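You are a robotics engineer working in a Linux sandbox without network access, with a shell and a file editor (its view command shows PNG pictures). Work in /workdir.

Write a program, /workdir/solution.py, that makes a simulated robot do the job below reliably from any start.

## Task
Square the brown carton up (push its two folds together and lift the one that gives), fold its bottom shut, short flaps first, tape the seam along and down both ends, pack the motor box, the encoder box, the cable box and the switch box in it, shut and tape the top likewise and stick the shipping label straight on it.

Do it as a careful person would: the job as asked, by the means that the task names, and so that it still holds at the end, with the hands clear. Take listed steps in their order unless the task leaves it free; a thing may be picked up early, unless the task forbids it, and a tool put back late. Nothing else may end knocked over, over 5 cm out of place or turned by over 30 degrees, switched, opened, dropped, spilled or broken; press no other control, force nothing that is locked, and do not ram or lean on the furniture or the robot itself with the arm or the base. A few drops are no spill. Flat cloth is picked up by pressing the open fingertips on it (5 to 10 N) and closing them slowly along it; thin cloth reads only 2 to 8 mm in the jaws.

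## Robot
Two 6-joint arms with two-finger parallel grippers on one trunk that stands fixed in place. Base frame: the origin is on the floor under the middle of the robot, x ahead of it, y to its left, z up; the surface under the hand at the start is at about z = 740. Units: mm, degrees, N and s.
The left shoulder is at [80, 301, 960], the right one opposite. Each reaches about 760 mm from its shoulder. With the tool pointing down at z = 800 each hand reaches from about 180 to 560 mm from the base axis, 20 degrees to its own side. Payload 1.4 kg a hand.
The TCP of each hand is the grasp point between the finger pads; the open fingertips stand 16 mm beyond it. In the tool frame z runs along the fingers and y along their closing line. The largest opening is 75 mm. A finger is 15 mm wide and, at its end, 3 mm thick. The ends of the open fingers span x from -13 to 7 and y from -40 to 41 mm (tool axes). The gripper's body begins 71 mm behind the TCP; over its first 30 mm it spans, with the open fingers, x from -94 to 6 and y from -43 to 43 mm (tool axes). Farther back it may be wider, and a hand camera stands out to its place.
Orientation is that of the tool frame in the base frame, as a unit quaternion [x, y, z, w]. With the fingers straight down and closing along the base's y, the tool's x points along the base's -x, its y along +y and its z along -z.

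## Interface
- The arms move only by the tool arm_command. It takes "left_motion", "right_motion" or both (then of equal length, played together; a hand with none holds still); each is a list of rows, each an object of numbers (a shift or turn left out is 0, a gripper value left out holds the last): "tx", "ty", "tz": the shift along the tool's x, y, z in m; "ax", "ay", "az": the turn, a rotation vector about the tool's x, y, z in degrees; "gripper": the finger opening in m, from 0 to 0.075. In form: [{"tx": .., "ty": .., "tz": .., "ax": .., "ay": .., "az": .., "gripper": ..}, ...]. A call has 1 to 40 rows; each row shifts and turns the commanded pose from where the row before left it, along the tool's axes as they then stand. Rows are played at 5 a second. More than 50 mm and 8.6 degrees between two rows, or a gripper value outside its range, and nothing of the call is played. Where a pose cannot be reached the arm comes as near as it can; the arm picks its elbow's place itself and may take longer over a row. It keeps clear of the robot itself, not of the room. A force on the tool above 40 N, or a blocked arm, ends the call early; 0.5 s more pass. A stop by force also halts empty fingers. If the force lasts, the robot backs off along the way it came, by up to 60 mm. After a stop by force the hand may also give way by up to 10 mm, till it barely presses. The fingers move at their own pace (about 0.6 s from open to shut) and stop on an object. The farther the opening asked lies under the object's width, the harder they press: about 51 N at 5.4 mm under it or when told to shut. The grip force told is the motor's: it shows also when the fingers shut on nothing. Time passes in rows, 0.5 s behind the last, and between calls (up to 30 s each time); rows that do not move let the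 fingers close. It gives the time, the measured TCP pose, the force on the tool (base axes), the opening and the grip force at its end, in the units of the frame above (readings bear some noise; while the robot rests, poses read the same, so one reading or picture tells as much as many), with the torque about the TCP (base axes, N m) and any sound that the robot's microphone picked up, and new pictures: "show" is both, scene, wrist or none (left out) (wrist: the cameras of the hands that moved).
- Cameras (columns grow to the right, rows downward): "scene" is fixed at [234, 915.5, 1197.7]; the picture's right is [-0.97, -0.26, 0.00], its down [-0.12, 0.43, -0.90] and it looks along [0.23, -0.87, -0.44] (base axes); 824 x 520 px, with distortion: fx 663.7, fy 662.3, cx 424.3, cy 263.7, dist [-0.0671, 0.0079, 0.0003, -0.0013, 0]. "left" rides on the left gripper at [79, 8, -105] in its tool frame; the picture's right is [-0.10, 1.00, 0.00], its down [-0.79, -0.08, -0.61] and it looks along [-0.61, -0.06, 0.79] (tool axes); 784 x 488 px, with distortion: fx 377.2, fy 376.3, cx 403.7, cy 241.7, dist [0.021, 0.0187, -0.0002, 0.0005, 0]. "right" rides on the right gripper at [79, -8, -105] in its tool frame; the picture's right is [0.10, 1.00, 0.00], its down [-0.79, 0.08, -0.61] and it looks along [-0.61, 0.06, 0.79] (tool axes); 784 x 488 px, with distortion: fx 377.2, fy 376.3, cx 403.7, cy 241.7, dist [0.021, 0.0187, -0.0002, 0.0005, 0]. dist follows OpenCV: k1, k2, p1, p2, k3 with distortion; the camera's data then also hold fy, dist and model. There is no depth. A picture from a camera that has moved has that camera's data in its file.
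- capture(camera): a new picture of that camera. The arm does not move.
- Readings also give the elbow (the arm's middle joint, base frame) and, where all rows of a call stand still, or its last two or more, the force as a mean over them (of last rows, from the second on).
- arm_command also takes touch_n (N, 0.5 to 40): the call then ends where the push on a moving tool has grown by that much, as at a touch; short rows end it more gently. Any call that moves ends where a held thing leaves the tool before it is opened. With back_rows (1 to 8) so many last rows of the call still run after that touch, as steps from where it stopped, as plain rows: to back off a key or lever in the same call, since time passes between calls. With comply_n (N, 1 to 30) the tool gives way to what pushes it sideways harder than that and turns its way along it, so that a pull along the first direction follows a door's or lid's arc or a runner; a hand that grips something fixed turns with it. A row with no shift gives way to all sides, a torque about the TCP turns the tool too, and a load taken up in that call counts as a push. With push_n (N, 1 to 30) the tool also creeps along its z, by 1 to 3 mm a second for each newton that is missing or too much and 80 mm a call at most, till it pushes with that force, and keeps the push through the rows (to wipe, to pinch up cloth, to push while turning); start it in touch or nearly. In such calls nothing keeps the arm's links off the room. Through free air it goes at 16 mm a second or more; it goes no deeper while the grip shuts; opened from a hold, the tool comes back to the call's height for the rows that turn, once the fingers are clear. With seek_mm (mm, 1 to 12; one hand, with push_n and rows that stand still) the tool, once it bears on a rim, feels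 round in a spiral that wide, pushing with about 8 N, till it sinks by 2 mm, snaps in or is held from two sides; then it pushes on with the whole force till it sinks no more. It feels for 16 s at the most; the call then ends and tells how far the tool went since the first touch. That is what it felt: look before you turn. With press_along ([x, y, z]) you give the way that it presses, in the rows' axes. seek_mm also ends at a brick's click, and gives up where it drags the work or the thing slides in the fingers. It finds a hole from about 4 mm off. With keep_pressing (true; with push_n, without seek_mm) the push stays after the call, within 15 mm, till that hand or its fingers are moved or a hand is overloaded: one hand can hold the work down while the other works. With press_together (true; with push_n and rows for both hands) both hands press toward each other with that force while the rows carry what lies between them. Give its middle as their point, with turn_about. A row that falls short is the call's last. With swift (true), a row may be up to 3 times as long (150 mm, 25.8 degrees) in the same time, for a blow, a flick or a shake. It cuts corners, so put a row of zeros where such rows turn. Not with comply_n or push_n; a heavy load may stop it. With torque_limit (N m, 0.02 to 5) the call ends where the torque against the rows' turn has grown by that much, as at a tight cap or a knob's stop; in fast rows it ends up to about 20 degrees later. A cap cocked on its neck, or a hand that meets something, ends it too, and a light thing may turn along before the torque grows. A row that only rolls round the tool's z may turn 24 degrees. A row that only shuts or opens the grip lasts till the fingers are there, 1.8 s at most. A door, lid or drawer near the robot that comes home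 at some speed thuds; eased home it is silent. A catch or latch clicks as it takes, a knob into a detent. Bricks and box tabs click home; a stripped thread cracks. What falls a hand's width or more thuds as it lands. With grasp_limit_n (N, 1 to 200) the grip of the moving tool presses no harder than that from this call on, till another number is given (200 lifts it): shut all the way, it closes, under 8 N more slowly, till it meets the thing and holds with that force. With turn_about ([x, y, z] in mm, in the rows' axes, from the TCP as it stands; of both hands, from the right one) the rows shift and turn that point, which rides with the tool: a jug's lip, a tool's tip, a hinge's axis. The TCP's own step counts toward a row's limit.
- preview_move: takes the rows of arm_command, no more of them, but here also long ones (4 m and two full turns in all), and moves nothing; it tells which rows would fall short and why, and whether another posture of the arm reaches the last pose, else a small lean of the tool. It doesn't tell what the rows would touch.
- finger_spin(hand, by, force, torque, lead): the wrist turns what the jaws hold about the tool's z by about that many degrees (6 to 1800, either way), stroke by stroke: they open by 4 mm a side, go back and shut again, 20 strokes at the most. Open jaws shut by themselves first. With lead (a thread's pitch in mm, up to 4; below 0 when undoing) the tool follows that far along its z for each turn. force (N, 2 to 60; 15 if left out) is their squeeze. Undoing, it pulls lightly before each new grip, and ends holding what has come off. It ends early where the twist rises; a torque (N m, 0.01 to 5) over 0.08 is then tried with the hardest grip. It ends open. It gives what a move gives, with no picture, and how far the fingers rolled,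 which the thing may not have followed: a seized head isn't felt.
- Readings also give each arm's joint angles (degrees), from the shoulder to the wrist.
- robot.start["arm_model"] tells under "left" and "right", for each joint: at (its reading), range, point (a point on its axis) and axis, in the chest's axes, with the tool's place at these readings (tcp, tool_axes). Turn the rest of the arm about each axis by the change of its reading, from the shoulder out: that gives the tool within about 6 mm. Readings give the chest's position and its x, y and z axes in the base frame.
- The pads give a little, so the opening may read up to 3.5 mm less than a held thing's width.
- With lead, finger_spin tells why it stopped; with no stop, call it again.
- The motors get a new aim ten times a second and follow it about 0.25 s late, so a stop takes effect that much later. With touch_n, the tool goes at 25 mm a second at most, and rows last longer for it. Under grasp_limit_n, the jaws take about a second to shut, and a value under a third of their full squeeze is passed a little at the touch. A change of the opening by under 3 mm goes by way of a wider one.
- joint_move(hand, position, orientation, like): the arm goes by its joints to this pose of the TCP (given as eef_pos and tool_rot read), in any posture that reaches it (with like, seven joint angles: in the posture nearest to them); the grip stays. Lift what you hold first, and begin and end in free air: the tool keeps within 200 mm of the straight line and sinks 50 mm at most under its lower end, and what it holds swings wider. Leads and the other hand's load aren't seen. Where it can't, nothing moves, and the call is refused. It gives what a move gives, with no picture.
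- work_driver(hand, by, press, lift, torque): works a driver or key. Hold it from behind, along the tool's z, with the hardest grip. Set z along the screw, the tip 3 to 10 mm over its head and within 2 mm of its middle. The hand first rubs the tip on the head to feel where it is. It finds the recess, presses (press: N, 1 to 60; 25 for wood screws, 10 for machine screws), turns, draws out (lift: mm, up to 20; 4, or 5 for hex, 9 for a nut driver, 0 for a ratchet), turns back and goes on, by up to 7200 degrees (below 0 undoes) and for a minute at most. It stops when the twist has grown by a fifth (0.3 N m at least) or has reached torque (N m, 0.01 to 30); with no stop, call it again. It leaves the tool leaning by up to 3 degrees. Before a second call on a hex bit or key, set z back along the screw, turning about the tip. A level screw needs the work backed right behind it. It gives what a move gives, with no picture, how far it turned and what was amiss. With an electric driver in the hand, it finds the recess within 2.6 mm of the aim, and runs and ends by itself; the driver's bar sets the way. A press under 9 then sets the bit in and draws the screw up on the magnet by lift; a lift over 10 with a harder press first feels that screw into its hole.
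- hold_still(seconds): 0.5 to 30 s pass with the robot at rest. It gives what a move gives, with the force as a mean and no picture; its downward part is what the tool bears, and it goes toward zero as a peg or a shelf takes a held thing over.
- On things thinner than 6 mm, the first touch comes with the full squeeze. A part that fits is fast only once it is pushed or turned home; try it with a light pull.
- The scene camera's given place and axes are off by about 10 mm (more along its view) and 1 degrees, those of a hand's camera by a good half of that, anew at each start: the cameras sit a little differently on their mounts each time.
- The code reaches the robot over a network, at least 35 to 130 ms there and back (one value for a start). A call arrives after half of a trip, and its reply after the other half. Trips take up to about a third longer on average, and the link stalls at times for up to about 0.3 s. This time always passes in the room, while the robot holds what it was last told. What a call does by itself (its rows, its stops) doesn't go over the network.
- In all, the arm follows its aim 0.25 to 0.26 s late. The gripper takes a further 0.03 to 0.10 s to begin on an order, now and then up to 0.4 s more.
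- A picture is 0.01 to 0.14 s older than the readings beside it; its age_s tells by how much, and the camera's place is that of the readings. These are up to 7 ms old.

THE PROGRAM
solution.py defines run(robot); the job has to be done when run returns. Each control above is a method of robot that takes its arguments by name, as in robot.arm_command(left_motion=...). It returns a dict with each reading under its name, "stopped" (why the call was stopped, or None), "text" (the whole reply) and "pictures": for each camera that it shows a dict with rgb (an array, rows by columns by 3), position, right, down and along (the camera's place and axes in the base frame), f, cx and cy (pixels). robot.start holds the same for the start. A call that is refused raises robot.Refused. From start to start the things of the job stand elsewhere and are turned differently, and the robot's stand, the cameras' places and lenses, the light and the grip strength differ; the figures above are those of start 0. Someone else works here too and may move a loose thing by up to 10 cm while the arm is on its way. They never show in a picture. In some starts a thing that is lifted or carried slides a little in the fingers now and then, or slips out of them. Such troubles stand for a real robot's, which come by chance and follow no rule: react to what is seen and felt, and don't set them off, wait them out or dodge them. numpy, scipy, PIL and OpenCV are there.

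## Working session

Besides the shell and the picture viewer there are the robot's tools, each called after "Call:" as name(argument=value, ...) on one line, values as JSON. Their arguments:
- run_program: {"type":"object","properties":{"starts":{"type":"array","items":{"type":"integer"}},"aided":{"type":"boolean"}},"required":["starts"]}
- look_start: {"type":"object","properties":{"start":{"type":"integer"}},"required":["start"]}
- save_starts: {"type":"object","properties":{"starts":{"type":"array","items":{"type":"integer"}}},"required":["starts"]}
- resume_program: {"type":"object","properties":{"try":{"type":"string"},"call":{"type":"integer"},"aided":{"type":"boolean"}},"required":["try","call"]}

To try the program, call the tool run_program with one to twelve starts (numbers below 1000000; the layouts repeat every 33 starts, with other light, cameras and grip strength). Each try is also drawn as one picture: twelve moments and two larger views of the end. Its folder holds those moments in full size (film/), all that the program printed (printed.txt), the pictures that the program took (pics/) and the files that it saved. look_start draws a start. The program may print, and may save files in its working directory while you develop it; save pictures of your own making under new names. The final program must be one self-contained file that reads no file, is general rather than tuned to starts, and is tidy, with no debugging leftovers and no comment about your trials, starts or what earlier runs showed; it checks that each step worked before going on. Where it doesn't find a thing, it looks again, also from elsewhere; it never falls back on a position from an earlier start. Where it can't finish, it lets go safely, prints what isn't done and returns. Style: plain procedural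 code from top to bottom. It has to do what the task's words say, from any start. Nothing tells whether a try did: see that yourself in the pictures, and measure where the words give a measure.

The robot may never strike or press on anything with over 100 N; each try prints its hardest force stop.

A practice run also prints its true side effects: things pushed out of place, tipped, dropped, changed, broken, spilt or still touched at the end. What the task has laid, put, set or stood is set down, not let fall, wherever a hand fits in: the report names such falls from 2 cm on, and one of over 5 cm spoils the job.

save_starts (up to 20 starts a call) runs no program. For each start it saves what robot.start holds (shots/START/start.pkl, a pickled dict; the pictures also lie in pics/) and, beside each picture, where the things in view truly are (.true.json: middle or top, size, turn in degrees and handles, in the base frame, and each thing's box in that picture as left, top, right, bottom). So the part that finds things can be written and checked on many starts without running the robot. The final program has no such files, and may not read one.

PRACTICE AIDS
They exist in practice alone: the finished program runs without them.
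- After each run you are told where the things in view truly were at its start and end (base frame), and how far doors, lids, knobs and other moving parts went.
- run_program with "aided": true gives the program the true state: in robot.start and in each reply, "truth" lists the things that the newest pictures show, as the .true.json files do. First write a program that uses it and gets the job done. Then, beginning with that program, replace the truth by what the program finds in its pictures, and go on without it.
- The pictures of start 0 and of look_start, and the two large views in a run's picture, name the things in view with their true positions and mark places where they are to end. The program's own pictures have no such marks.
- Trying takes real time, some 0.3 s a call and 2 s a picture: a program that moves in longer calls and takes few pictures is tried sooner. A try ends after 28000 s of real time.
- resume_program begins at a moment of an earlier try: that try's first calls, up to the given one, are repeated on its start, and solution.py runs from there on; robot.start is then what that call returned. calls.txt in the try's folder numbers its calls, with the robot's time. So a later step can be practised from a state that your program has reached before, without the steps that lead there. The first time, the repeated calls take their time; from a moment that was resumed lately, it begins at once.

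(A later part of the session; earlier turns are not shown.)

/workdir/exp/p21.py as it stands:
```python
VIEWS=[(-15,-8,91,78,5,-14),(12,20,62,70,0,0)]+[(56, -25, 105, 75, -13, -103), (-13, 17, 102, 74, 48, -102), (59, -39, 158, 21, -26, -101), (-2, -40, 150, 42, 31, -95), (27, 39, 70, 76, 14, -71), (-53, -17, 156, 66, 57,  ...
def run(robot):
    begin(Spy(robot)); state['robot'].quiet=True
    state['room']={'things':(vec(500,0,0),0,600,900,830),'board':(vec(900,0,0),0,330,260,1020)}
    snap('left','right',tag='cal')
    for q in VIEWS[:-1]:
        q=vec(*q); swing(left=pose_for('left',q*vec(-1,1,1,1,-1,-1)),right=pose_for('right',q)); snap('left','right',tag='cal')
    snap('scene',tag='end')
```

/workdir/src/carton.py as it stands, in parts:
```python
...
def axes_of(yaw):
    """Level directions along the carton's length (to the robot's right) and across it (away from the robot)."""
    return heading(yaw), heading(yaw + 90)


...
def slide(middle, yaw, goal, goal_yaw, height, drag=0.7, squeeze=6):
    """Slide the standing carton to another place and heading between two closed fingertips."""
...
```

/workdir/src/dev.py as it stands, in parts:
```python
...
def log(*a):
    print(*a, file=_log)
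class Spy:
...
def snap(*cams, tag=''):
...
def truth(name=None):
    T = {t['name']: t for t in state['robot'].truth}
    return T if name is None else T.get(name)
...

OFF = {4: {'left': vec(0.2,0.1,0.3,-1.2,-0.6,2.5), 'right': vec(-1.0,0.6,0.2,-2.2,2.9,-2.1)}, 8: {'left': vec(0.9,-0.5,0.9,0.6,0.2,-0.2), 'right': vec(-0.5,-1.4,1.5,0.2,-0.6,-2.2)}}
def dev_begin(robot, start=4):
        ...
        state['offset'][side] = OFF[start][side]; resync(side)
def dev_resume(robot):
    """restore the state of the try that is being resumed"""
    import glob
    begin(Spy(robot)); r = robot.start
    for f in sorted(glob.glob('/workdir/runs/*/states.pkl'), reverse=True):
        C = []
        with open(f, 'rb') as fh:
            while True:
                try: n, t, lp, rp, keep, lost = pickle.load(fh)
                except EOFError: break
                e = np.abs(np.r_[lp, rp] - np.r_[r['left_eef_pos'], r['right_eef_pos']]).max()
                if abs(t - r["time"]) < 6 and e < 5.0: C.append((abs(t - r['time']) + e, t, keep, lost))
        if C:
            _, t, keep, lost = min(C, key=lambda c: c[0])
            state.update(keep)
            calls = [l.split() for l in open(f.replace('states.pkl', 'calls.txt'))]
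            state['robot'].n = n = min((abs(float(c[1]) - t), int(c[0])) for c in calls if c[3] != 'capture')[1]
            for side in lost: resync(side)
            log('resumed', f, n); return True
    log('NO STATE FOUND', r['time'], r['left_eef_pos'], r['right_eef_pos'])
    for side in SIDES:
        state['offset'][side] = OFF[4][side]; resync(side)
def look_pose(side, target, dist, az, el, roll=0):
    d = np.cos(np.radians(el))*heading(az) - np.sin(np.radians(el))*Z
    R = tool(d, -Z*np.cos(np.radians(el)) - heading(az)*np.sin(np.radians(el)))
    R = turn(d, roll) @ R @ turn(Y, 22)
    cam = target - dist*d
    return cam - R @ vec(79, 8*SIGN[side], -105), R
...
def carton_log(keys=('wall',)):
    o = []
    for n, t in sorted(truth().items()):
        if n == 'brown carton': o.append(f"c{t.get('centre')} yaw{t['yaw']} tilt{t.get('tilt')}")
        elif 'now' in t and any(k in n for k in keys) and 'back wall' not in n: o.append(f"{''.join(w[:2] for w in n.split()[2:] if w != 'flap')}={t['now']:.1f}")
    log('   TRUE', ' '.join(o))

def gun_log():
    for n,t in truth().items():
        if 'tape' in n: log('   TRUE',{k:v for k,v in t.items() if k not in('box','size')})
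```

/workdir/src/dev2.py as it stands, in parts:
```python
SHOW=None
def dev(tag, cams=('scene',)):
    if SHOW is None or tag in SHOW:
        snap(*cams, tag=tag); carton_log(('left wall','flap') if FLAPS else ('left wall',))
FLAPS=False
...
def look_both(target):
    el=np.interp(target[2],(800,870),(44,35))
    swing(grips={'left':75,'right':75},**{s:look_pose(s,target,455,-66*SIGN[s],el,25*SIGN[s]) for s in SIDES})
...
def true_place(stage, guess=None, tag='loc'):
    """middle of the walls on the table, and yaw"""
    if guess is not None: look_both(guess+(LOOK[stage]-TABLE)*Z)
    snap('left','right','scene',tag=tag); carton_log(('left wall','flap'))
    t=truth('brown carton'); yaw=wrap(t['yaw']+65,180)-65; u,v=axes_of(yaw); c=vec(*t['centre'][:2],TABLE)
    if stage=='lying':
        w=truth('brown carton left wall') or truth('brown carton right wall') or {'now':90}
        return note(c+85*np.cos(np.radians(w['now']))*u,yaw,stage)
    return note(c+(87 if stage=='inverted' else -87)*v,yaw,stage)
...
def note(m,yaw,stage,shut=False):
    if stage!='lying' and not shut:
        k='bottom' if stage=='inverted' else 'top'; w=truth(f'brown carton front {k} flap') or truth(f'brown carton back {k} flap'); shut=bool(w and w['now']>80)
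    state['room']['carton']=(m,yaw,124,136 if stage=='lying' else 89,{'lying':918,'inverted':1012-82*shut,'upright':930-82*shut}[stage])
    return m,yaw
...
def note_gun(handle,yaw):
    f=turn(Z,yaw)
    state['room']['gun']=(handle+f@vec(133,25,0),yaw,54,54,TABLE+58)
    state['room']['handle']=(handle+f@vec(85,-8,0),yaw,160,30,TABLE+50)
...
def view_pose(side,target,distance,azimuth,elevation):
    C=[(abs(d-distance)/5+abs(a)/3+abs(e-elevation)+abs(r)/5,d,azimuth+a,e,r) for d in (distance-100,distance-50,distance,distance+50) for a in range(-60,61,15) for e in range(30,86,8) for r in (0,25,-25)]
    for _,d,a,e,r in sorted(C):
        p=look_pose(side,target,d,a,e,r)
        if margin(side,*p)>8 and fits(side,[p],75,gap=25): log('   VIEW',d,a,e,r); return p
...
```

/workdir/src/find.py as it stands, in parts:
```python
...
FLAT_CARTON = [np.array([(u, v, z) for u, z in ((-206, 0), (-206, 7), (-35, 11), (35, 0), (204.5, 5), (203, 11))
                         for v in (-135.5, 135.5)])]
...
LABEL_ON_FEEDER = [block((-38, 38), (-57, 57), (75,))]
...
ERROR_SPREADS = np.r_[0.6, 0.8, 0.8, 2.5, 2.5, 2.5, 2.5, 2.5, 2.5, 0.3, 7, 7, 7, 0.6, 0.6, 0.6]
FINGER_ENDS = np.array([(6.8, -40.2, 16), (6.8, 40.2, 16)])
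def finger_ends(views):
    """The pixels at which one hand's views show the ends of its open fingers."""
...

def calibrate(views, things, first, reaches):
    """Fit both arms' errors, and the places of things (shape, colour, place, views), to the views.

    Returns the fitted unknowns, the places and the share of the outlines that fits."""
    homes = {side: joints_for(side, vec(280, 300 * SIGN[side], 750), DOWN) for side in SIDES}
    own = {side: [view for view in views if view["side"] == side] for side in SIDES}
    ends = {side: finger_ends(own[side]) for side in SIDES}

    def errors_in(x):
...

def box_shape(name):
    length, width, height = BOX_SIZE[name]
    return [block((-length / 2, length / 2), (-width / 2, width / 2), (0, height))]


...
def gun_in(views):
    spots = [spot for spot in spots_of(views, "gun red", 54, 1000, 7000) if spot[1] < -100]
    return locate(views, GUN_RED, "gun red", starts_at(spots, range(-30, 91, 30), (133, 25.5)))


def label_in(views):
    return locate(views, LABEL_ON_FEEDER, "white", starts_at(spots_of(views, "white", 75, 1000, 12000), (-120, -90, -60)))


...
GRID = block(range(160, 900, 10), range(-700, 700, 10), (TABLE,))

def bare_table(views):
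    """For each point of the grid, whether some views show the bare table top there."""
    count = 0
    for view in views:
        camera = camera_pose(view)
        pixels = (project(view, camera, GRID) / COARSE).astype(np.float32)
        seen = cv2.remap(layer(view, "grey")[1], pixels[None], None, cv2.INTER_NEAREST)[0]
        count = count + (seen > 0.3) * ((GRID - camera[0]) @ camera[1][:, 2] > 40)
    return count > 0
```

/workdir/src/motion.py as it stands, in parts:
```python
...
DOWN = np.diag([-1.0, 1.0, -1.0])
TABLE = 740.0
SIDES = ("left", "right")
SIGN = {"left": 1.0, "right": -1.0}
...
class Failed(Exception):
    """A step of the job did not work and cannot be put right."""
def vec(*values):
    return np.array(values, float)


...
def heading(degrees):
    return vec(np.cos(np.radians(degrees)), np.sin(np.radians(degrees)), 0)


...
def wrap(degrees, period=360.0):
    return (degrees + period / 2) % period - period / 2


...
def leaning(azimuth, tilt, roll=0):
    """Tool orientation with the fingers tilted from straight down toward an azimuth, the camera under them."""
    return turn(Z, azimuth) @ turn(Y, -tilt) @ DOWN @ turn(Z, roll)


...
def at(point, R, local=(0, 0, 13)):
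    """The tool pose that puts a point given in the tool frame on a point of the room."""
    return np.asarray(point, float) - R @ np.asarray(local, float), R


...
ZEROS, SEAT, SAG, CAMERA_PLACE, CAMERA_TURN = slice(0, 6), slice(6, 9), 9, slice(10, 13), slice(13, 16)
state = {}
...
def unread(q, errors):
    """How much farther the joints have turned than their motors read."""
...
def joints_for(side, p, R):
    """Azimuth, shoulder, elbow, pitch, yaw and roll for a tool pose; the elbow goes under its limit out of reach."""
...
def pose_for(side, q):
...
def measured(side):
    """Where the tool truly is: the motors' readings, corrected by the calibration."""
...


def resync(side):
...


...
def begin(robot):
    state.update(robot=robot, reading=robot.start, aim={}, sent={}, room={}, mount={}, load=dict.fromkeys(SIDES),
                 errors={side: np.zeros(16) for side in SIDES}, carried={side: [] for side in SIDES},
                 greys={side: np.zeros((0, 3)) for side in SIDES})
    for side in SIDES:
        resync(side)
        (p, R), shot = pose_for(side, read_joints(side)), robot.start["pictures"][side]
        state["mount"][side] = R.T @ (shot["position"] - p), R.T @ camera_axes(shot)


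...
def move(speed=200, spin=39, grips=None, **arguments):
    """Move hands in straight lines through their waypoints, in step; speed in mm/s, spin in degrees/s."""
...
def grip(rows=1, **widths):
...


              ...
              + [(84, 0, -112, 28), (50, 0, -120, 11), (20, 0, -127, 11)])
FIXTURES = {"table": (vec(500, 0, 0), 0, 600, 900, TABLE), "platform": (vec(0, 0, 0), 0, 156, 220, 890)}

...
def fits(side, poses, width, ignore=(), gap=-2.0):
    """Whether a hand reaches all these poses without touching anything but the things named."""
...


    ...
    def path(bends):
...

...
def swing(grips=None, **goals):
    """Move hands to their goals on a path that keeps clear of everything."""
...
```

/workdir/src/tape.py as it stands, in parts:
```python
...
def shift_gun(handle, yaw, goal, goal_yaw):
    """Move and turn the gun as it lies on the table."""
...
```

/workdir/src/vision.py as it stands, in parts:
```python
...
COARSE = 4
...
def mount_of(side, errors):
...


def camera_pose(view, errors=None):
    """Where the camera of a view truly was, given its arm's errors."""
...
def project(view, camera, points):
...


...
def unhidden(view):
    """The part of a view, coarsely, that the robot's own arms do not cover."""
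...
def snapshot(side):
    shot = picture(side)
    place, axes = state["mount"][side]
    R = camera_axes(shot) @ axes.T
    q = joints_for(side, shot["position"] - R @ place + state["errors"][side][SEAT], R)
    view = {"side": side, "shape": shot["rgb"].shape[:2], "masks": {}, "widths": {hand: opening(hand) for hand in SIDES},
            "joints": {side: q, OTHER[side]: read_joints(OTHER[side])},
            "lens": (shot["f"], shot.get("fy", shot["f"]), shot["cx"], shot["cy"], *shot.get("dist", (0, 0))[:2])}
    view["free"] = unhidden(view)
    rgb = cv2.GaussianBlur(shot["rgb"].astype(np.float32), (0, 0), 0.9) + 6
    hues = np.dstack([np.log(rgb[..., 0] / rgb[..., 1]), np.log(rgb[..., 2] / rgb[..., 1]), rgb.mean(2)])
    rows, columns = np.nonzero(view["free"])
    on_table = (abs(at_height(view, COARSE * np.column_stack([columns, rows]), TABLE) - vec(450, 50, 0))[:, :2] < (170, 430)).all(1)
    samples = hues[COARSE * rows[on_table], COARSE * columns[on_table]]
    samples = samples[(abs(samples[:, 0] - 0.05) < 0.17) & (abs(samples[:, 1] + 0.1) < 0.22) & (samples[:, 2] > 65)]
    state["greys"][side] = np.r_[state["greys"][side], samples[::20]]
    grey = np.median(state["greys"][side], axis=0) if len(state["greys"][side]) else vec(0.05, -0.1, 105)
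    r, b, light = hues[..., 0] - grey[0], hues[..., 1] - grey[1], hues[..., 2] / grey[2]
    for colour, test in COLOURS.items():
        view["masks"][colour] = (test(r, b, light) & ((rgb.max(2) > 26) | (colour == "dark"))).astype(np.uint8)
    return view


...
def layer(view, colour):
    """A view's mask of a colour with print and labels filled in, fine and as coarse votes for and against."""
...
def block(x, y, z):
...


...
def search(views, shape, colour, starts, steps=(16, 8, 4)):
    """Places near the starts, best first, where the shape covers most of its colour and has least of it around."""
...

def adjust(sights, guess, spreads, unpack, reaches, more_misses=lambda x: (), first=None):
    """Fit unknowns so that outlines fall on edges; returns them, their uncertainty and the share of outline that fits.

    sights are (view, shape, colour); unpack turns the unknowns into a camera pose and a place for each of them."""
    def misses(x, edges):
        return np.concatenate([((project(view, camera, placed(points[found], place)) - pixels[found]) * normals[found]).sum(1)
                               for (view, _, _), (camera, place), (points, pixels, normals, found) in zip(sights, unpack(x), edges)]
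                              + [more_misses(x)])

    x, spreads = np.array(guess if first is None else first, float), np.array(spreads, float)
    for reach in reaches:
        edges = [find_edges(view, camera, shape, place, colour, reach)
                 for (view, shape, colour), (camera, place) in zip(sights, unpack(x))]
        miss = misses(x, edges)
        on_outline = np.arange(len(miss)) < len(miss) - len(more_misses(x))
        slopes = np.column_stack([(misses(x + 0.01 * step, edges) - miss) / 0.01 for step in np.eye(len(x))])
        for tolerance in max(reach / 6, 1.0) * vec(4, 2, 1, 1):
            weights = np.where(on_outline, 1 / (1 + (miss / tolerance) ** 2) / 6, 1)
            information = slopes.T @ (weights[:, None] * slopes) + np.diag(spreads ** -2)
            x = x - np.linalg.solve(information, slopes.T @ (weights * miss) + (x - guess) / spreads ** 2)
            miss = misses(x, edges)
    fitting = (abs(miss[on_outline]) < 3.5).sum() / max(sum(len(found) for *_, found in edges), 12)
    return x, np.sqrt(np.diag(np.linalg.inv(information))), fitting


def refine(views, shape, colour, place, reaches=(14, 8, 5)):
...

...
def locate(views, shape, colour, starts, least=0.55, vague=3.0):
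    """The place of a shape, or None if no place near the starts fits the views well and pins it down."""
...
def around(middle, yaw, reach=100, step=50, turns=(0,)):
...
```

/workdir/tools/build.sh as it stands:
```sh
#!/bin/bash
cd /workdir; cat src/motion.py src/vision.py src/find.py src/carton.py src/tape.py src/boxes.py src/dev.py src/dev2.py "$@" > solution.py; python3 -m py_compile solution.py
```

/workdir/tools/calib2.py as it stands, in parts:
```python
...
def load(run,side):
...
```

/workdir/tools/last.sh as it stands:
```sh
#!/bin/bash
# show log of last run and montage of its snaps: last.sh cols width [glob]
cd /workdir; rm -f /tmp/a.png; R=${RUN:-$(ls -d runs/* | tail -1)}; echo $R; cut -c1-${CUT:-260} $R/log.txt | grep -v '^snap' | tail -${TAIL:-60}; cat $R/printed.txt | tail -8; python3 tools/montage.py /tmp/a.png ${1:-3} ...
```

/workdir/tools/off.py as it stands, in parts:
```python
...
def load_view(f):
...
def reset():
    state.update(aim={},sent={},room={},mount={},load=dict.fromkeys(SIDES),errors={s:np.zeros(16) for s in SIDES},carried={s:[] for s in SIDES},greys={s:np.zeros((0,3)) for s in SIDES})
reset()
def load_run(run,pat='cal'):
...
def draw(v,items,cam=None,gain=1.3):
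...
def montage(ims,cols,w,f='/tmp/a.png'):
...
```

View /tmp/a.png

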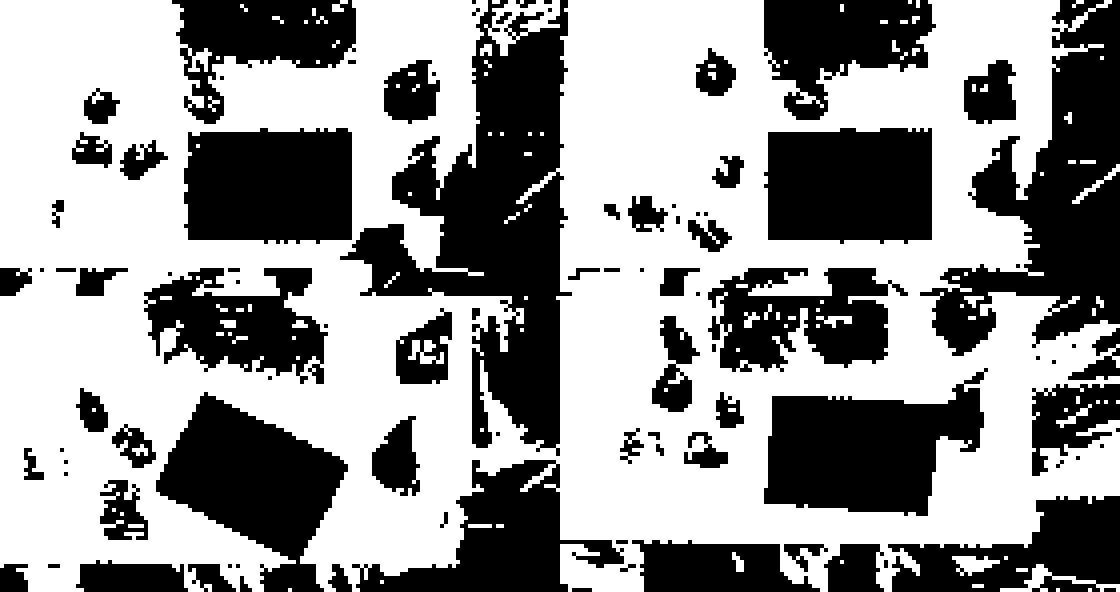

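```bash
cd /workdir; python3 - <<'E'
s=open('src/find.py').read()
old=s[s.index('def calibrate('):s.index('def box_shape')]
new='''def calibrate(views):
    """Fit both arms' errors to the outline of the flat carton in all views; returns its place, or None."""
    homes = {side: joints_for(side, vec(280, 300 * SIGN[side], 750), DOWN) for side in SIDES}
    own = {side: [view for view in views if view["side"] == side] for side in SIDES}
    ends = {side: finger_ends(own[side]) for side in SIDES}

    def errors_in(x):
        """The arms read true where they touch the table in front of their shoulders."""
        errors = {"left": x[3:19].copy(), "right": x[19:].copy()}
        for side, q in homes.items():
            errors[side][SEAT] -= pose_for(side, q + unread(q, errors[side]))[0] - pose_for(side, q)[0]
        return errors

    def unpack(x):
        errors = errors_in(x)
        return [(camera_pose(view, errors[view["side"]]), x[:3]) for view in views]

    def finger_misses(x):
        return np.concatenate([project(own[side][0], mount_of(side, errors), FINGER_ENDS) - ends[side]
                               for side, errors in zip(SIDES, (x[3:19], x[19:]))]).ravel()

    place = search(views[::3], FLAT_CARTON, "card", around((400, 0), -90, 160, 80, (-30, 0, 30)), (32, 16, 8))[0]
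    x, _, fitting = adjust([(view, FLAT_CARTON, "card") for view in views], np.r_[place, np.zeros(32)],
                           np.r_[50, 50, 20, ERROR_SPREADS, ERROR_SPREADS], unpack, (44, 40, 30, 20, 12, 8, 5), finger_misses)
    dev_fit("calibration", x, finger_misses(x), fitting, len(views))
    if fitting < 0.7:
        return None
    state["errors"] = errors_in(x)
    for side in SIDES:
        resync(side)
    for view in views:
        view["free"] = unhidden(view)
    return x[:3]


def lying_carton(angle):
    """The carton as a tube on its side, its short walls raised to an angle."""
    lean, height = 85 * np.cos(np.radians(angle)), 8 + 170 * np.sin(np.radians(angle))
    return [np.r_[block((-124 - lean, 124 - lean), (-135.5, 135.5), (0,)), block((lean - 124, lean + 124), (-135.5, 135.5), (height,))]]


def standing_carton(top, open_flaps):
    height = top - TABLE
    flaps = [block((-120, 120), (v - 2, v + 2), (height, height + 82)) for v in (-87, 87)]
    return [block((-124, 124), (-89, 89), (0, height + 79 * (open_flaps == 4)))] + flaps * (open_flaps == 2)


'''
s=s.replace(old,new)
old=s[s.index('def bare_table'):]
new='''def bare_table(views):
    """For each point of the grid, whether most views that face it show the bare table top there."""
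    votes = 0
    for view in views:
        camera = camera_pose(view)
        pixels = (project(view, camera, GRID) / COARSE).astype(np.float32)
        facing = ((GRID - camera[0]) @ camera[1][:, 2] > 40) & (np.linalg.norm(GRID - camera[0], axis=1) < 2 * (camera[0][2] - TABLE))
        votes = votes + facing * cv2.remap(layer(view, "grey")[1], pixels[None], None, cv2.INTER_NEAREST)[0]
    return votes > 0
'''
s=s.replace(old,new); open('src/find.py','w').write(s)
s=open('src/vision.py').read()
s=s.replace(', first=None):','):').replace('np.array(guess if first is None else first, float)','np.array(guess, float)'); open('src/vision.py','w').write(s)
E
tools/build.sh exp/p21.py; ls runs/0{57,63,64,65,66,68,71,72,73,75,78,79,80,81}*/s*_{left,right}.pkl | sed 's#runs/##;s#_start4/s# #;s#.pkl##' | awk '{a[$1]=a[$1]" "$2} END{for(k in a) print k,a[k]}' | sort | sed 's/_left/L/g;s/_right/R/g'
cat > /tmp/f3.py <<'E'
exec(open('/workdir/tools/off.py').read())
ERR=pickle.load(open('/tmp/err.pkl','rb')); ims=[]; state['errors']=ERR[4]
fit=[None]
def dev_fit(w,p,sd,f,n): fit[0]=f'sd {np.round(sd,1)} share {f:.2f} n {n}'
for f in sorted(glob.glob('/workdir/runs/0[5-8]*_start4/s*_loc_left.pkl')):
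    n=int(os.path.basename(f)[1:3]); g=f.replace(f's{n:02d}_loc_left',f's{n+1:02d}_loc_right'); h=f.replace(f's{n:02d}_loc_left',f's{n+2:02d}_loc_scene')
    if not os.path.exists(h): continue
    V=[load_view(f),load_view(g)]; T={t['name']:t for t in pickle.load(open(h,'rb'))['truth']}
    t=T.get('brown carton')
    if not t: continue
    yaw=wrap(t['yaw']+65,180)-65; u,v=axes_of(yaw); c=vec(*t['centre'][:2],TABLE); z=t['centre'][2]
    now=lambda *k:[T['brown carton '+a]['now'] for a in k if 'brown carton '+a in T]
    if t['tilt']<30 or t['tilt']>150:
        w=(now('left wall','right wall')+[90])[0]; m=c+85*np.cos(np.radians(w))*u; shape=lying_carton(w); d=f'lying {w:.0f}'
        if max(now('left bottom flap','right bottom flap')+[0])>45: shape=[block((-124,124),(-54,136),(0,178))]; d='lying shut'
    else:
        inv=z>840; k='bottom' if inv else 'top'; m=c+(87 if inv else -87)*v; lf=now(f'front {k} flap',f'back {k} flap'); sf=now(f'left {k} flap',f'right {k} flap')
        o=0 if max(lf+[0])>70 else 2 if max(sf+[0])>60 else 4; shape=standing_carton(930 if inv else 848,o); d=f'{k} {o} {np.round(lf+sf)}'
    t0=time.time(); p=locate(V,shape,'card',around(m+(20,-15,0),yaw+5,100,50,(-20,0,20)),0.3); tr=vec(*m[:2],yaw)
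    print(f[14:17],n,d,None if p is None else p-tr,fit[0],f'{time.time()-t0:.1f}s')
    if p is None or np.abs(p-tr).max()>5: ims+=[draw(v,[(shape,'card',tr if p is None else p)]) for v in V]
montage(ims[:12],4,392)
E
python3 /tmp/f3.py
```

```text
057  01_locL 02_locR 04_gunR 06_locL 07_locR 16_locL 17_locR
063  01_locL 02_locR 05_locL 06_locR 10_lyingL 11_lyingR
064  03_locL 04_locR
065  03_outL 06_outL 08_boxesL 10_boxesL 12_boxesL 15_outL 18_outL 19_locL 20_locR
066  02_locL 03_locR 05_outL 07_boxesL 09_boxesL
068  01_boxesL 04_outL 05_boxesL 08_outL 11_outL
071  01_insideL
072  02_locL 03_locR 08_locL 09_locR
073  01_locL 02_locR 04_boxesL 05_boxesL 06_boxesL 07_boxesL 08_boxesL 09_boxesL 10_insideL
075  01_locL 02_locR 06_locL 07_locR
078  04_locL 05_locR
079  01_locL 02_locR 04_locL 05_locR 12_locL 13_locR
080  01_locL 02_locR 04_locL 05_locR 12_locL 13_locR
081  01_locL 02_locR 05_beforeR 07_atR 09_shutR 13_p3R 14_p3L
050 1 lying 86 [-1.3 -1.2  0.9] sd [0.4 0.4 0.2] share 0.85 n 2 0.2s
050 6 bottom 4 [ 0.  0.  0. -0.] [1.1 2.6 0. ] sd [0.4 0.6 0.2] share 0.83 n 2 0.2s
050 10 bottom 2 [ 0.  0. 91. 92.] [ 1.6  0.3 -0. ] sd [0.3 0.6 0.2] share 0.78 n 2 0.3s
051 1 bottom 2 [-1.  0. 90. 92.] [ 3.6 -4.7 -0.9] sd [0.4 0.6 0.3] share 0.85 n 2 0.4s
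057 1 bottom 2 [ 0.  0. 90. 92.] [ 2.2 -3.  -1.1] sd [0.4 0.4 0.3] share 0.91 n 2 0.5s
057 6 bottom 0 [90. 90. 92. 92.] None sd [0.7 1.6 1. ] share 0.21 n 2 0.3s
057 16 bottom 2 [50. 54. 91. 92.] None sd [1.9 1.5 1. ] share 0.10 n 1 0.4s
058 13 bottom 2 [53. 44. 90. 92.] [  3.4 -13.4  -0.8] sd [1.3 1.7 1.1] share 0.40 n 1 0.4s
063 1 bottom 0 [90. 90. 91. 92.] [ 4.2 -2.8 -2.2] sd [0.5 0.5 0.3] share 0.86 n 2 0.2s
063 5 bottom 0 [90. 90. 90. 92.] [ 0.8 -3.7  0.7] sd [0.4 0.8 0.3] share 0.77 n 2 0.2s
064 3 top 4 [1. 1. 1. 2.] [ 0.1 -3.3  0.5] sd [0.4 0.6 0.2] share 0.86 n 2 0.3s
065 19 top 4 [ 0. -1.  1. -1.] [ 0.7 -0.9  0.6] sd [0.3 0.5 0.2] share 0.88 n 2 0.2s
066 2 top 4 [1. 1. 1. 1.] [ 5.6 -5.3 -0.6] sd [0.5 0.5 0.3] share 0.80 n 2 0.3s
072 2 top 4 [-1.  1. -1.  2.] [ 0.4 -3.3  0.6] sd [0.4 0.5 0.3] share 0.83 n 2 0.3s
072 8 top 2 [-1.  0. 74. 73.] [ 5.6 -4.5 -0.4] sd [0.4 0.4 0.3] share 0.79 n 2 0.5s
073 1 top 4 [1. 1. 1. 1.] [ 6.5 -5.  -0.2] sd [0.4 0.5 0.3] share 0.83 n 2 0.3s
075 1 top 4 [-2. -1.  1.  1.] [-0.2 -3.8  0.5] sd [0.4 0.5 0.2] share 0.82 n 2 0.2s
075 6 top 2 [-1. -1. 91. 61.] [ 5.2 -4.3  0.2] sd [0.5 0.5 0.2] share 0.78 n 2 0.4s
078 4 top 0 [90. 90. 91. 90.] [-64.8  37.6  -5.8] sd [2.2 2.9 1.2] share 0.34 n 1 0.3s
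079 1 top 2 [ 0. -1. 91. 61.] [ 3.5 -3.2  0.2] sd [0.5 0.7 0.3] share 0.59 n 2 0.4s
079 4 top 0 [90. 90. 91. 90.] None sd [0.4 0.7 0.4] share 0.22 n 2 0.3s
079 12 top 0 [90. 90. 91. 90.] [ 1.8 -1.9 -0.1] sd [0.6 0.6 0.3] share 0.54 n 2 0.3s
080 1 top 2 [-1. -1. 91. 61.] [ 5.2 -3.5 -0.5] sd [0.5 0.4 0.3] share 0.79 n 2 0.6s
080 4 top 0 [90. 90. 91. 90.] None sd [0.6 0.9 0.4] share 0.28 n 2 0.3s
080 12 top 0 [90. 90. 91. 90.] [ 2.2 -2.6 -0.3] sd [0.5 0.5 0.3] share 0.72 n 2 0.3s
081 1 top 0 [90. 90. 91. 90.] [-1.1 -1.3  0.2] sd [0.5 0.5 0.3] share 0.72 n 2 0.3sls: cannot access 'runs/068*/s*_right.pkl': No such file or directory
ls: cannot access 'runs/071*/s*_right.pkl': No such file or directory
```

View /tmp/a.png

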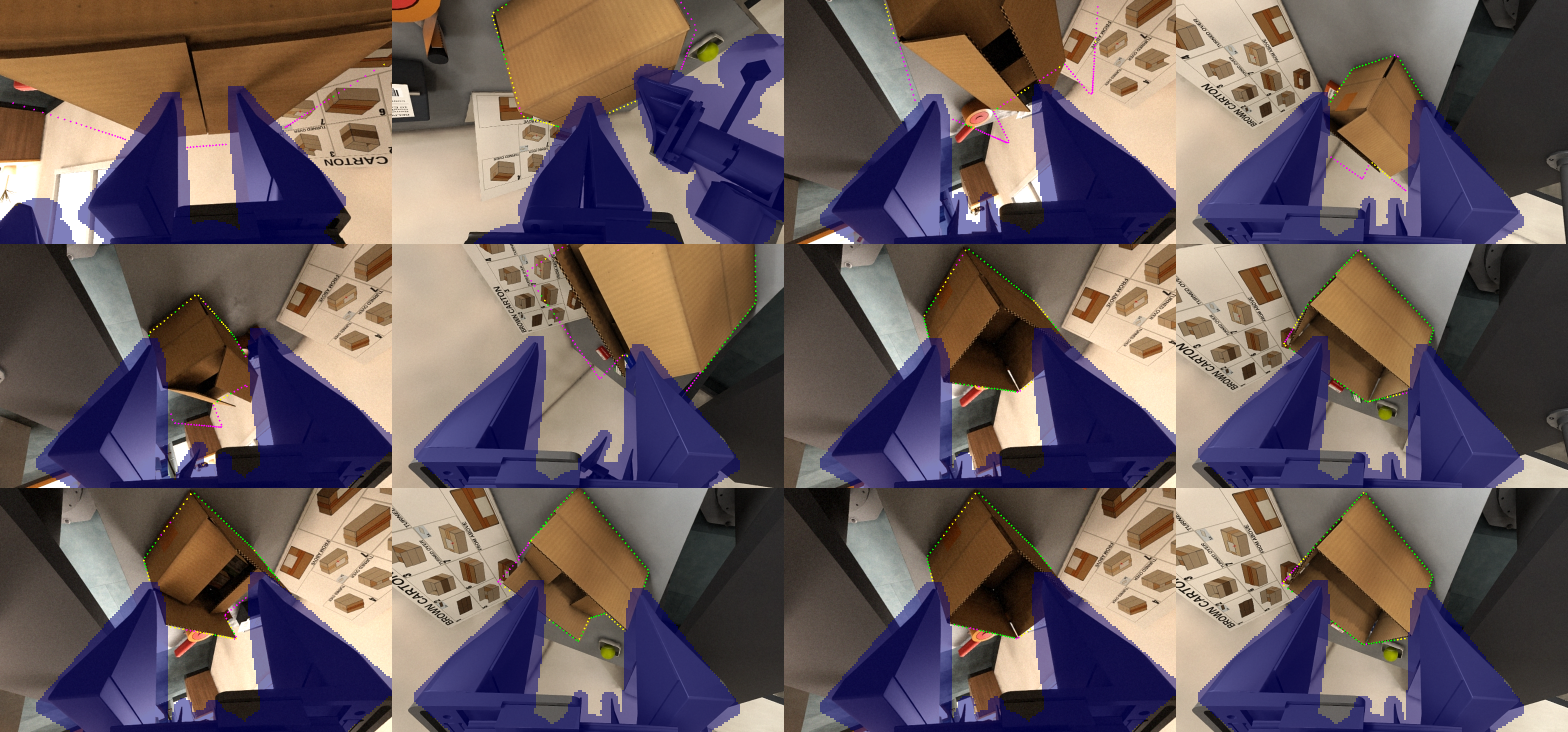

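```bash
cd /workdir; python3 - <<'E'
s=open('src/vision.py').read()
s=s.replace('''    state["greys"][side] = np.r_[state["greys"][side], samples[::20]]
    grey = np.median(state["greys"][side], axis=0) if len(state["greys"][side]) else vec(0.05, -0.1, 105)''','''    if len(samples) > 400:
        state["greys"][side].append(np.median(samples, axis=0))
    grey = np.median(state["greys"][side] or [(0.05, -0.1, 105)], axis=0)''')
open('src/vision.py','w').write(s)
s=open('src/motion.py').read()
s=s.replace('greys={side: np.zeros((0, 3)) for side in SIDES})','greys={side: [] for side in SIDES})').replace('156, 220, 890','156, 430, 890')
open('src/motion.py','w').write(s)
s=open('tools/off.py').read(); s=s.replace('greys={s:np.zeros((0,3)) for s in SIDES}','greys={s:[] for s in SIDES}'); open('tools/off.py','w').write(s)
s=open('src/dev.py').read()
old=s[s.index('OFF = {4'):s.index('def look_pose')]
new='''def dev_resume(robot):
    """restore the state of the try that is being resumed"""
    import glob
    r = robot.start; state.update(robot=Spy(robot), reading=r)
    for f in sorted(glob.glob('/workdir/runs/*/states.pkl'), reverse=True):
        C = []
        with open(f, 'rb') as fh:
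            while True:
                try: n, t, lp, rp, keep, lost = pickle.load(fh)
                except Exception: break
                e = np.abs(np.r_[lp, rp] - np.r_[r['left_eef_pos'], r['right_eef_pos']]).max()
                if abs(t - r["time"]) < 25 and e < 4.0: C.append((abs(t - r['time']) + 5*e, t, keep, lost, n))
        if C:
            _, t, keep, lost, n = min(C, key=lambda c: c[0])
            state.update(keep); state['robot'].n = n
            if 'errors' not in keep: state.update(pickle.load(open('/workdir/cal4.pkl','rb'))); lost = SIDES
            for side in lost: resync(side)
            log('resumed', f, n); return True
    raise RuntimeError('NO STATE FOUND')
'''
s=s.replace(old,new); open('src/dev.py','w').write(s)
E
tools/build.sh exp/p21.py
cat > /tmp/f4.py <<'E'
exec(open('/workdir/tools/off.py').read())
resync=lambda s:None; log=print
V=load_run('082_start4'); calibrate(V); pickle.dump({k:state[k] for k in('errors','mount','greys')},open('/workdir/cal4.pkl','wb')); ims=[]
print({s:np.median(state['greys'][s],0) for s in SIDES}, np.array(state['greys']['left'])[:,2])
for f in ('s05_before_right','s07_at_right'):
    v=load_view(f'/workdir/runs/081_start4/{f}.pkl'); r=refine([v],LABEL_ON_FEEDER,'white',vec(625,-335,-90,0),(30,20,12,8,5)); print(r, measured('right')[0]); ims.append(draw(v,[(LABEL_ON_FEEDER,'white',r[0])]))
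montage(ims,2,784)
E
python3 /tmp/f4.py
```

```text
   FIT calibration [427.9  19.9 -89.8   0.1  -0.    0.4  -1.5  -0.7   1.9  -0.7   2.8  -0.1  -0.4  -2.1  -3.3   2.5  -0.4  -0.5   0.   -0.5  -0.4   0.7  -3.4   3.1  -2.1   0.7  -2.8  -2.2  -0.4   5.2   2.2   1.5  -0.5
  -0.6  -0.3] sd [ 0.2 -0.3 -0.6] share 0.93 views 28
{'left': array([ 0.1, -0.1, 97.9], dtype=float32), 'right': array([ 0. , -0.1, 94.7], dtype=float32)} [104.9  93.8 111.5  97.5 100.1  97.1 102.9 101.9  86.4  97.6  97.7  92.2  98.1 102.3]
(array([ 599. , -328.2,  -89.2,    0.6]), array([4.4, 1. , 0.6, 1.3]), np.float64(0.4931506849315068)) [ 527.7 -336.7  826.3]
(array([ 616.7, -330.1,  -89.3,   -2.9]), array([2.8, 1. , 0.5, 1.2]), np.float64(0.6451612903225806)) [ 560.2 -336.7  827.5]
```

View /tmp/a.png

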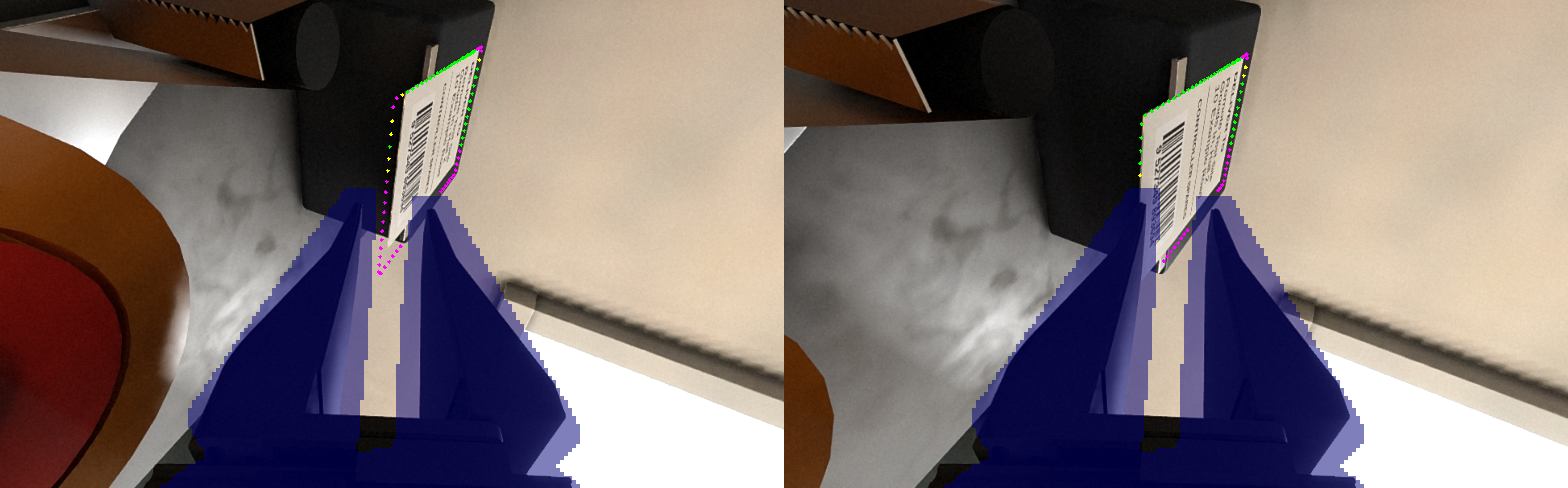

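```bash
cd /workdir; cat exp/p1.py | head -30; grep -l shift_gun exp/*.py; cat > src/label.py <<'E'


# ---------------------------------------------------------------- label

LABEL_LENGTH, LABEL_HEIGHT, LABEL_BITE = 114.0, 75.0, 15.0
PINCH = vec(-3, 0, 15)


def label_pose(end, azimuth, grasp, back=0.0, lift=0.0):
    """The right hand's fingers above and below the near end of a label that runs along an azimuth."""
    skew, tilt, roll = grasp
    spot = end + LABEL_BITE * heading(azimuth) - back * heading(azimuth + skew) + lift * Z
    return at(spot, leaning(azimuth + skew, tilt, roll), PINCH)


def label_grasp(end, azimuth):
    grasps = [(skew, tilt, roll) for skew in (0, -12, 12, -24, 24) for tilt in (66, 60, 54) for roll in (90, -90)]
    for gap in (8, 2, -4):
        for grasp in grasps:
            if fits("right", [label_pose(end, azimuth, grasp, *step) for step in ((0, 0), (35, 4), (50, 60))], 34, ("feeder",), gap):
                return grasp
    raise Failed("the label is out of reach")
E
sed -i 's#src/boxes.py#src/boxes.py src/label.py#' tools/build.sh
cat > exp/p22.py <<'E'
def label_log():
    t=truth('shipping label'); log('   TRUE label',t and {k:v for k,v in t.items() if k not in('box','name')})
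def run(robot):
    global SHOW,FLAPS
    dev_resume(robot); FLAPS=True; SHOW=(); state['robot'].quiet=True
    state['room']['board']=(vec(860,20,740),-90,215,100,1010); state['room']['feeder']=(vec(651,-335,740),-90,60,60,815)
    m,yaw=vec(432.9,-5.4,740),-36; note(m,yaw,'upright',True)
    goal=vec(400,20,740)
    slide(m,yaw,goal,-90,812,1.5,9); note(goal,-90,'upright',True)
    look_both(goal+60*Z); V=[snapshot(s) for s in SIDES]; p=locate(V,standing_carton(848,0),'card',around(goal,-90)); note(vec(*p[:2],740),p[2],'upright',True); carton_log()
    swing(right=view_pose('right',vec(400,-350,770),380,-10,62)); snap('right',tag='gun'); g=gun_in([snapshot('right')]); gun_log()
    shift_gun(vec(*g[:2],740),g[2],vec(305,-389,740),10); note_gun(vec(305,-389,740),10)
    swing(right=view_pose('right',vec(625,-335,815),260,0,55),grips={'right':75}); snap('right',tag='label'); v=snapshot('right'); p=label_in([v]); gun_log()
    log(refine([v],LABEL_ON_FEEDER,'white',np.r_[p,0]))
    az=p[2]+90; end=vec(*p[:2],815)-57*heading(az); G=label_grasp(end,az); log(G); state['robot'].quiet=False
    swing(right=label_pose(end,az,G,50,60),left=view_pose('left',end,450,-60,40),grips={'right':34})
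    move(speed=80,right=label_pose(end,az,G,35,2))
    move(speed=40,right=label_pose(end,az,G))
    snap('right','left',tag='at')
    grip(2,right=0); snap('right',tag='shut'); label_log()
    move(speed=30,right=label_pose(end,az,G,15,10)); snap('right',tag='p1'); label_log()
    move(speed=40,right=label_pose(end,az,G,30,40)); snap('right',tag='p2'); label_log()
    move(speed=60,right=label_pose(end,az,G,50,100)); snap('scene','right','left',tag='p3'); label_log()
E
tools/build.sh exp/p22.py; grep -n "start\[" src/*.py
```

```text
def run(robot):
    dev_begin(robot)
    station=vec(400,0,TABLE)
    fold=crack_open(vec(430,20,TABLE),-90); dev('crack')
    raise_walls(fold,-90,station)
    m,yaw=true_place('lying',station); log(m,yaw)
exp/p3.py
exp/p7.py
src/motion.py:199:        (p, R), shot = pose_for(side, read_joints(side)), robot.start["pictures"][side]
```

Call:
resume_program(try="080_start4", call=312, aided=true)

```text
start 4: the program ran to its end; ended at 680 s after 35 calls; force stops 0; side effects: spares label is still touched; picture: runs/083_start4/film.png
truly, at the start (base frame, mm): brown carton middle [430.0, 105.0, 742.0], turned -90.0 degrees; motor box middle [492.0, 329.0, 760.0], turned -51.0 degrees; brown carton inside top [385.0, 105.0, 828.0], turned -90.0 degrees; encoder box middle [512.0, 459.0, 757.0], turned -89.0 degrees; cable box middle [634.0, 184.0, 754.0], turned -118.0 degrees; switch box middle [625.0, 440.0, 755.0], turned 146.0 degrees; shipping label middle [625.0, -335.0, 815.0], turned -90.0 degrees; tennis ball middle [360.0, 500.0, 777.0], turned -90.0 degrees; brown carton back bottom flap middle [336.0, -65.0, 752.0], turned to 0.0 degrees (shut 90.0, open 0.0); brown carton right bottom flap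 middle [340.0, -100.0, 745.0], turned to -0.0 degrees (shut 90.0, open 0.0); white dish middle [360.0, 500.0, 751.0], turned -90.0 degrees; brown carton back wall middle [430.0, -65.0, 752.0], turned to 178.0 degrees (shut 90.0, open 0.0); brown carton front bottom flap middle [336.0, 105.0, 742.0], turned to 0.0 degrees (shut 90.0, open 0.0); brown carton right wall middle [430.0, -100.0, 745.0], turned to 2.0 degrees (shut 90.0, open 0.0); blue shorts middle [26.0, 643.0, 766.0], its own corners (two of the hem, then the upper outer ends) [[76.0, 628.0, 741.0], [-6.0, 598.0, 741.0], [-17.0, 655.0, 761.0], [-9.0, 674.0, 741.0]], the middle of its top edge [-56.0, 623.0, 759.0], 28% lying open; brown carton left bottom flap middle [340.0, 140.0, 749.0], turned to 0.0 degrees (shut 90.0, open 0.0)
truly, at the end (base frame, mm): shipping label middle [565.0, -331.0, 891.0], turned -90.0 degrees; brown carton right top flap middle [404.0, -56.0, 839.0], turned to 90.0 degrees (shut 90.0, open 0.0); red tape gun middle [392.0, -356.0, 769.0], turned 10.0 degrees; brown carton right wall middle [403.0, -99.0, 792.0], turned to 89.0 degrees (shut 90.0, open 0.0); label feeder middle [651.0, -335.0, 777.0], turned -90.0 degrees; brown carton back top flap middle [363.0, 23.0, 843.0], turned to 90.2 degrees (shut 90.0, open 0.0); brown carton back wall middle [320.0, 24.0, 792.0], turned to 91.0 degrees (shut 90.0, open 0.0); leaflet middle [799.0, 20.0, 873.0], turned -90.0 degrees
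truly, parts that move: brown carton back bottom flap turns from 90 (shut) to 0 (open) degrees: 0 at the start, 0 to 90 on the way, 90 at the end; brown carton right bottom flap turns from 90 (shut) to 0 (open) degrees: -0 at the start, -0 to -0 on the way, -0 at the end; brown carton back wall turns from 90 (shut) to 0 (open) degrees: 178 at the start, 91 to 178 on the way, 91 at the end; brown carton front bottom flap turns from 90 (shut) to 0 (open) degrees: 0 at the start, 0 to 0 on the way, 0 at the end; brown carton right wall turns from 90 (shut) to 0 (open) degrees: 2 at the start, 2 to 89 on the way, 89 at the end; brown carton left bottom flap turns from 90 (shut) to 0 (open) degrees: 0 at the start, 0 to 89.8 on the way, 89.7 at the end; brown carton left top flap turns from 90 (shut) to 0 (open) degrees: 91 at the start, 90.9 to 91 on the way, 90.9 at the end; brown carton back top flap turns from 90 (shut) to 0 (open) degrees: 90.2 at the start, 90.2 to 90.2 on the way, 90.2 at the end
```

```bash
cd /workdir; CUT=200 TAIL=45 tools/last.sh 4 400
```

```text
runs/083_start4
resumed /workdir/runs/080_start4/states.pkl 312
   PLAN slide 0.6s gap 24 l:carton ends 97 r:platform, 24 l:carton
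   FIT card [405.7  23.  -91.3] sd [0.4 0.5 0.3] share 0.69 views 2
   TRUE c[493.0, 22.0, 792.0] yaw-92.0 tilt90 lewa=89.0 riwa=89.0
   VIEW 380 -10 54 0
   FIT gun red [ 357.2 -438.9   49.8] sd [0.9 0.9 0.6] share 0.71 views 1
   TRUE {'name': 'red tape gun', 'centre': [409.0, -357.0, 769.0], 'yaw': 49.0, 'tilt': 0, 'foot_top_z': [740.0, 798.0], 'handles': [[361.0, -439.0, 769.0]]}
   VIEW 260 0 46 0
   FIT white [ 620.2 -336.6  -89.7] sd [0.5 0.4 0.6] share 0.79 views 1
   TRUE {'name': 'red tape gun', 'centre': [392.0, -356.0, 769.0], 'yaw': 10.0, 'tilt': 0, 'foot_top_z': [740.0, 798.0], 'handles': [[303.0, -389.0, 769.0]]}
(array([ 622.8, -335.8,  -89.8,   -4.1]), array([1.2, 0.4, 0.5, 1.5]), np.float64(0.7741935483870968))
(0, 60, 90)
   VIEW 450 -60 30 0
#333 t=670.8 rt=62  L[ 420.  -108.2  994.5] e[-2.7  1.4  1.6] F[-4.7  6.8 -2.6] w74.5 R[ 517.2 -333.   882.2] e[ 2.   1.1 -0.3] F[0.8 0.6 0.3] w33.8 
#334 t=672.2 rt=63  R[ 529.1 -333.3  825.7] e[-1.   0.7  1.2] F[-0.7 -0.4  1. ] w33.8 
#335 t=673.7 rt=64  R[ 565.5 -334.1  828.5] e[ 0.3 -0.2  6. ] F[-1.3  0.5  0.2] w33.8 
#338 t=675.1 rt=69  R[ 566.7 -334.2  829.6] e[ 1.5 -0.4  7.1] F[-1.3 -0.5  1.1] w0.2 
   TRUE label {'centre': [627.0, -335.0, 824.0], 'size': [76.0, 114.0, 0.0], 'yaw': -90.0, 'tilt': 0, 'foot_top_z': [815.0, 834.0]}
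#340 t=676.5 rt=73  R[ 552.7 -333.1  836. ] e[2.6 0.9 3.5] F[ 3.  -0.2 -2.4] w0.2 
   TRUE label {'centre': [612.0, -332.0, 827.0], 'size': [76.0, 114.0, 0.0], 'yaw': -90.0, 'tilt': 6, 'foot_top_z': [815.0, 838.0]}
#342 t=678.2 rt=77  R[ 538.  -333.9  865.2] e[2.8 0.1 2.7] F[ 0.9 -0.4 -1.1] w0.2 
   TRUE label {'centre': [594.0, -332.0, 841.0], 'size': [76.0, 114.0, 0.0], 'yaw': -90.0, 'tilt': 28, 'foot_top_z': [815.0, 868.0]}
#344 t=680.0 rt=81  R[ 516.7 -332.8  924.8] e[1.5 1.3 2.3] F[ 3.2 -0.3 -1.6] w0.2 
   TRUE label {'centre': [565.0, -331.0, 891.0], 'size': [76.0, 114.0, 0.0], 'yaw': -90.0, 'tilt': 42, 'foot_top_z': [855.0, 927.0]}
```

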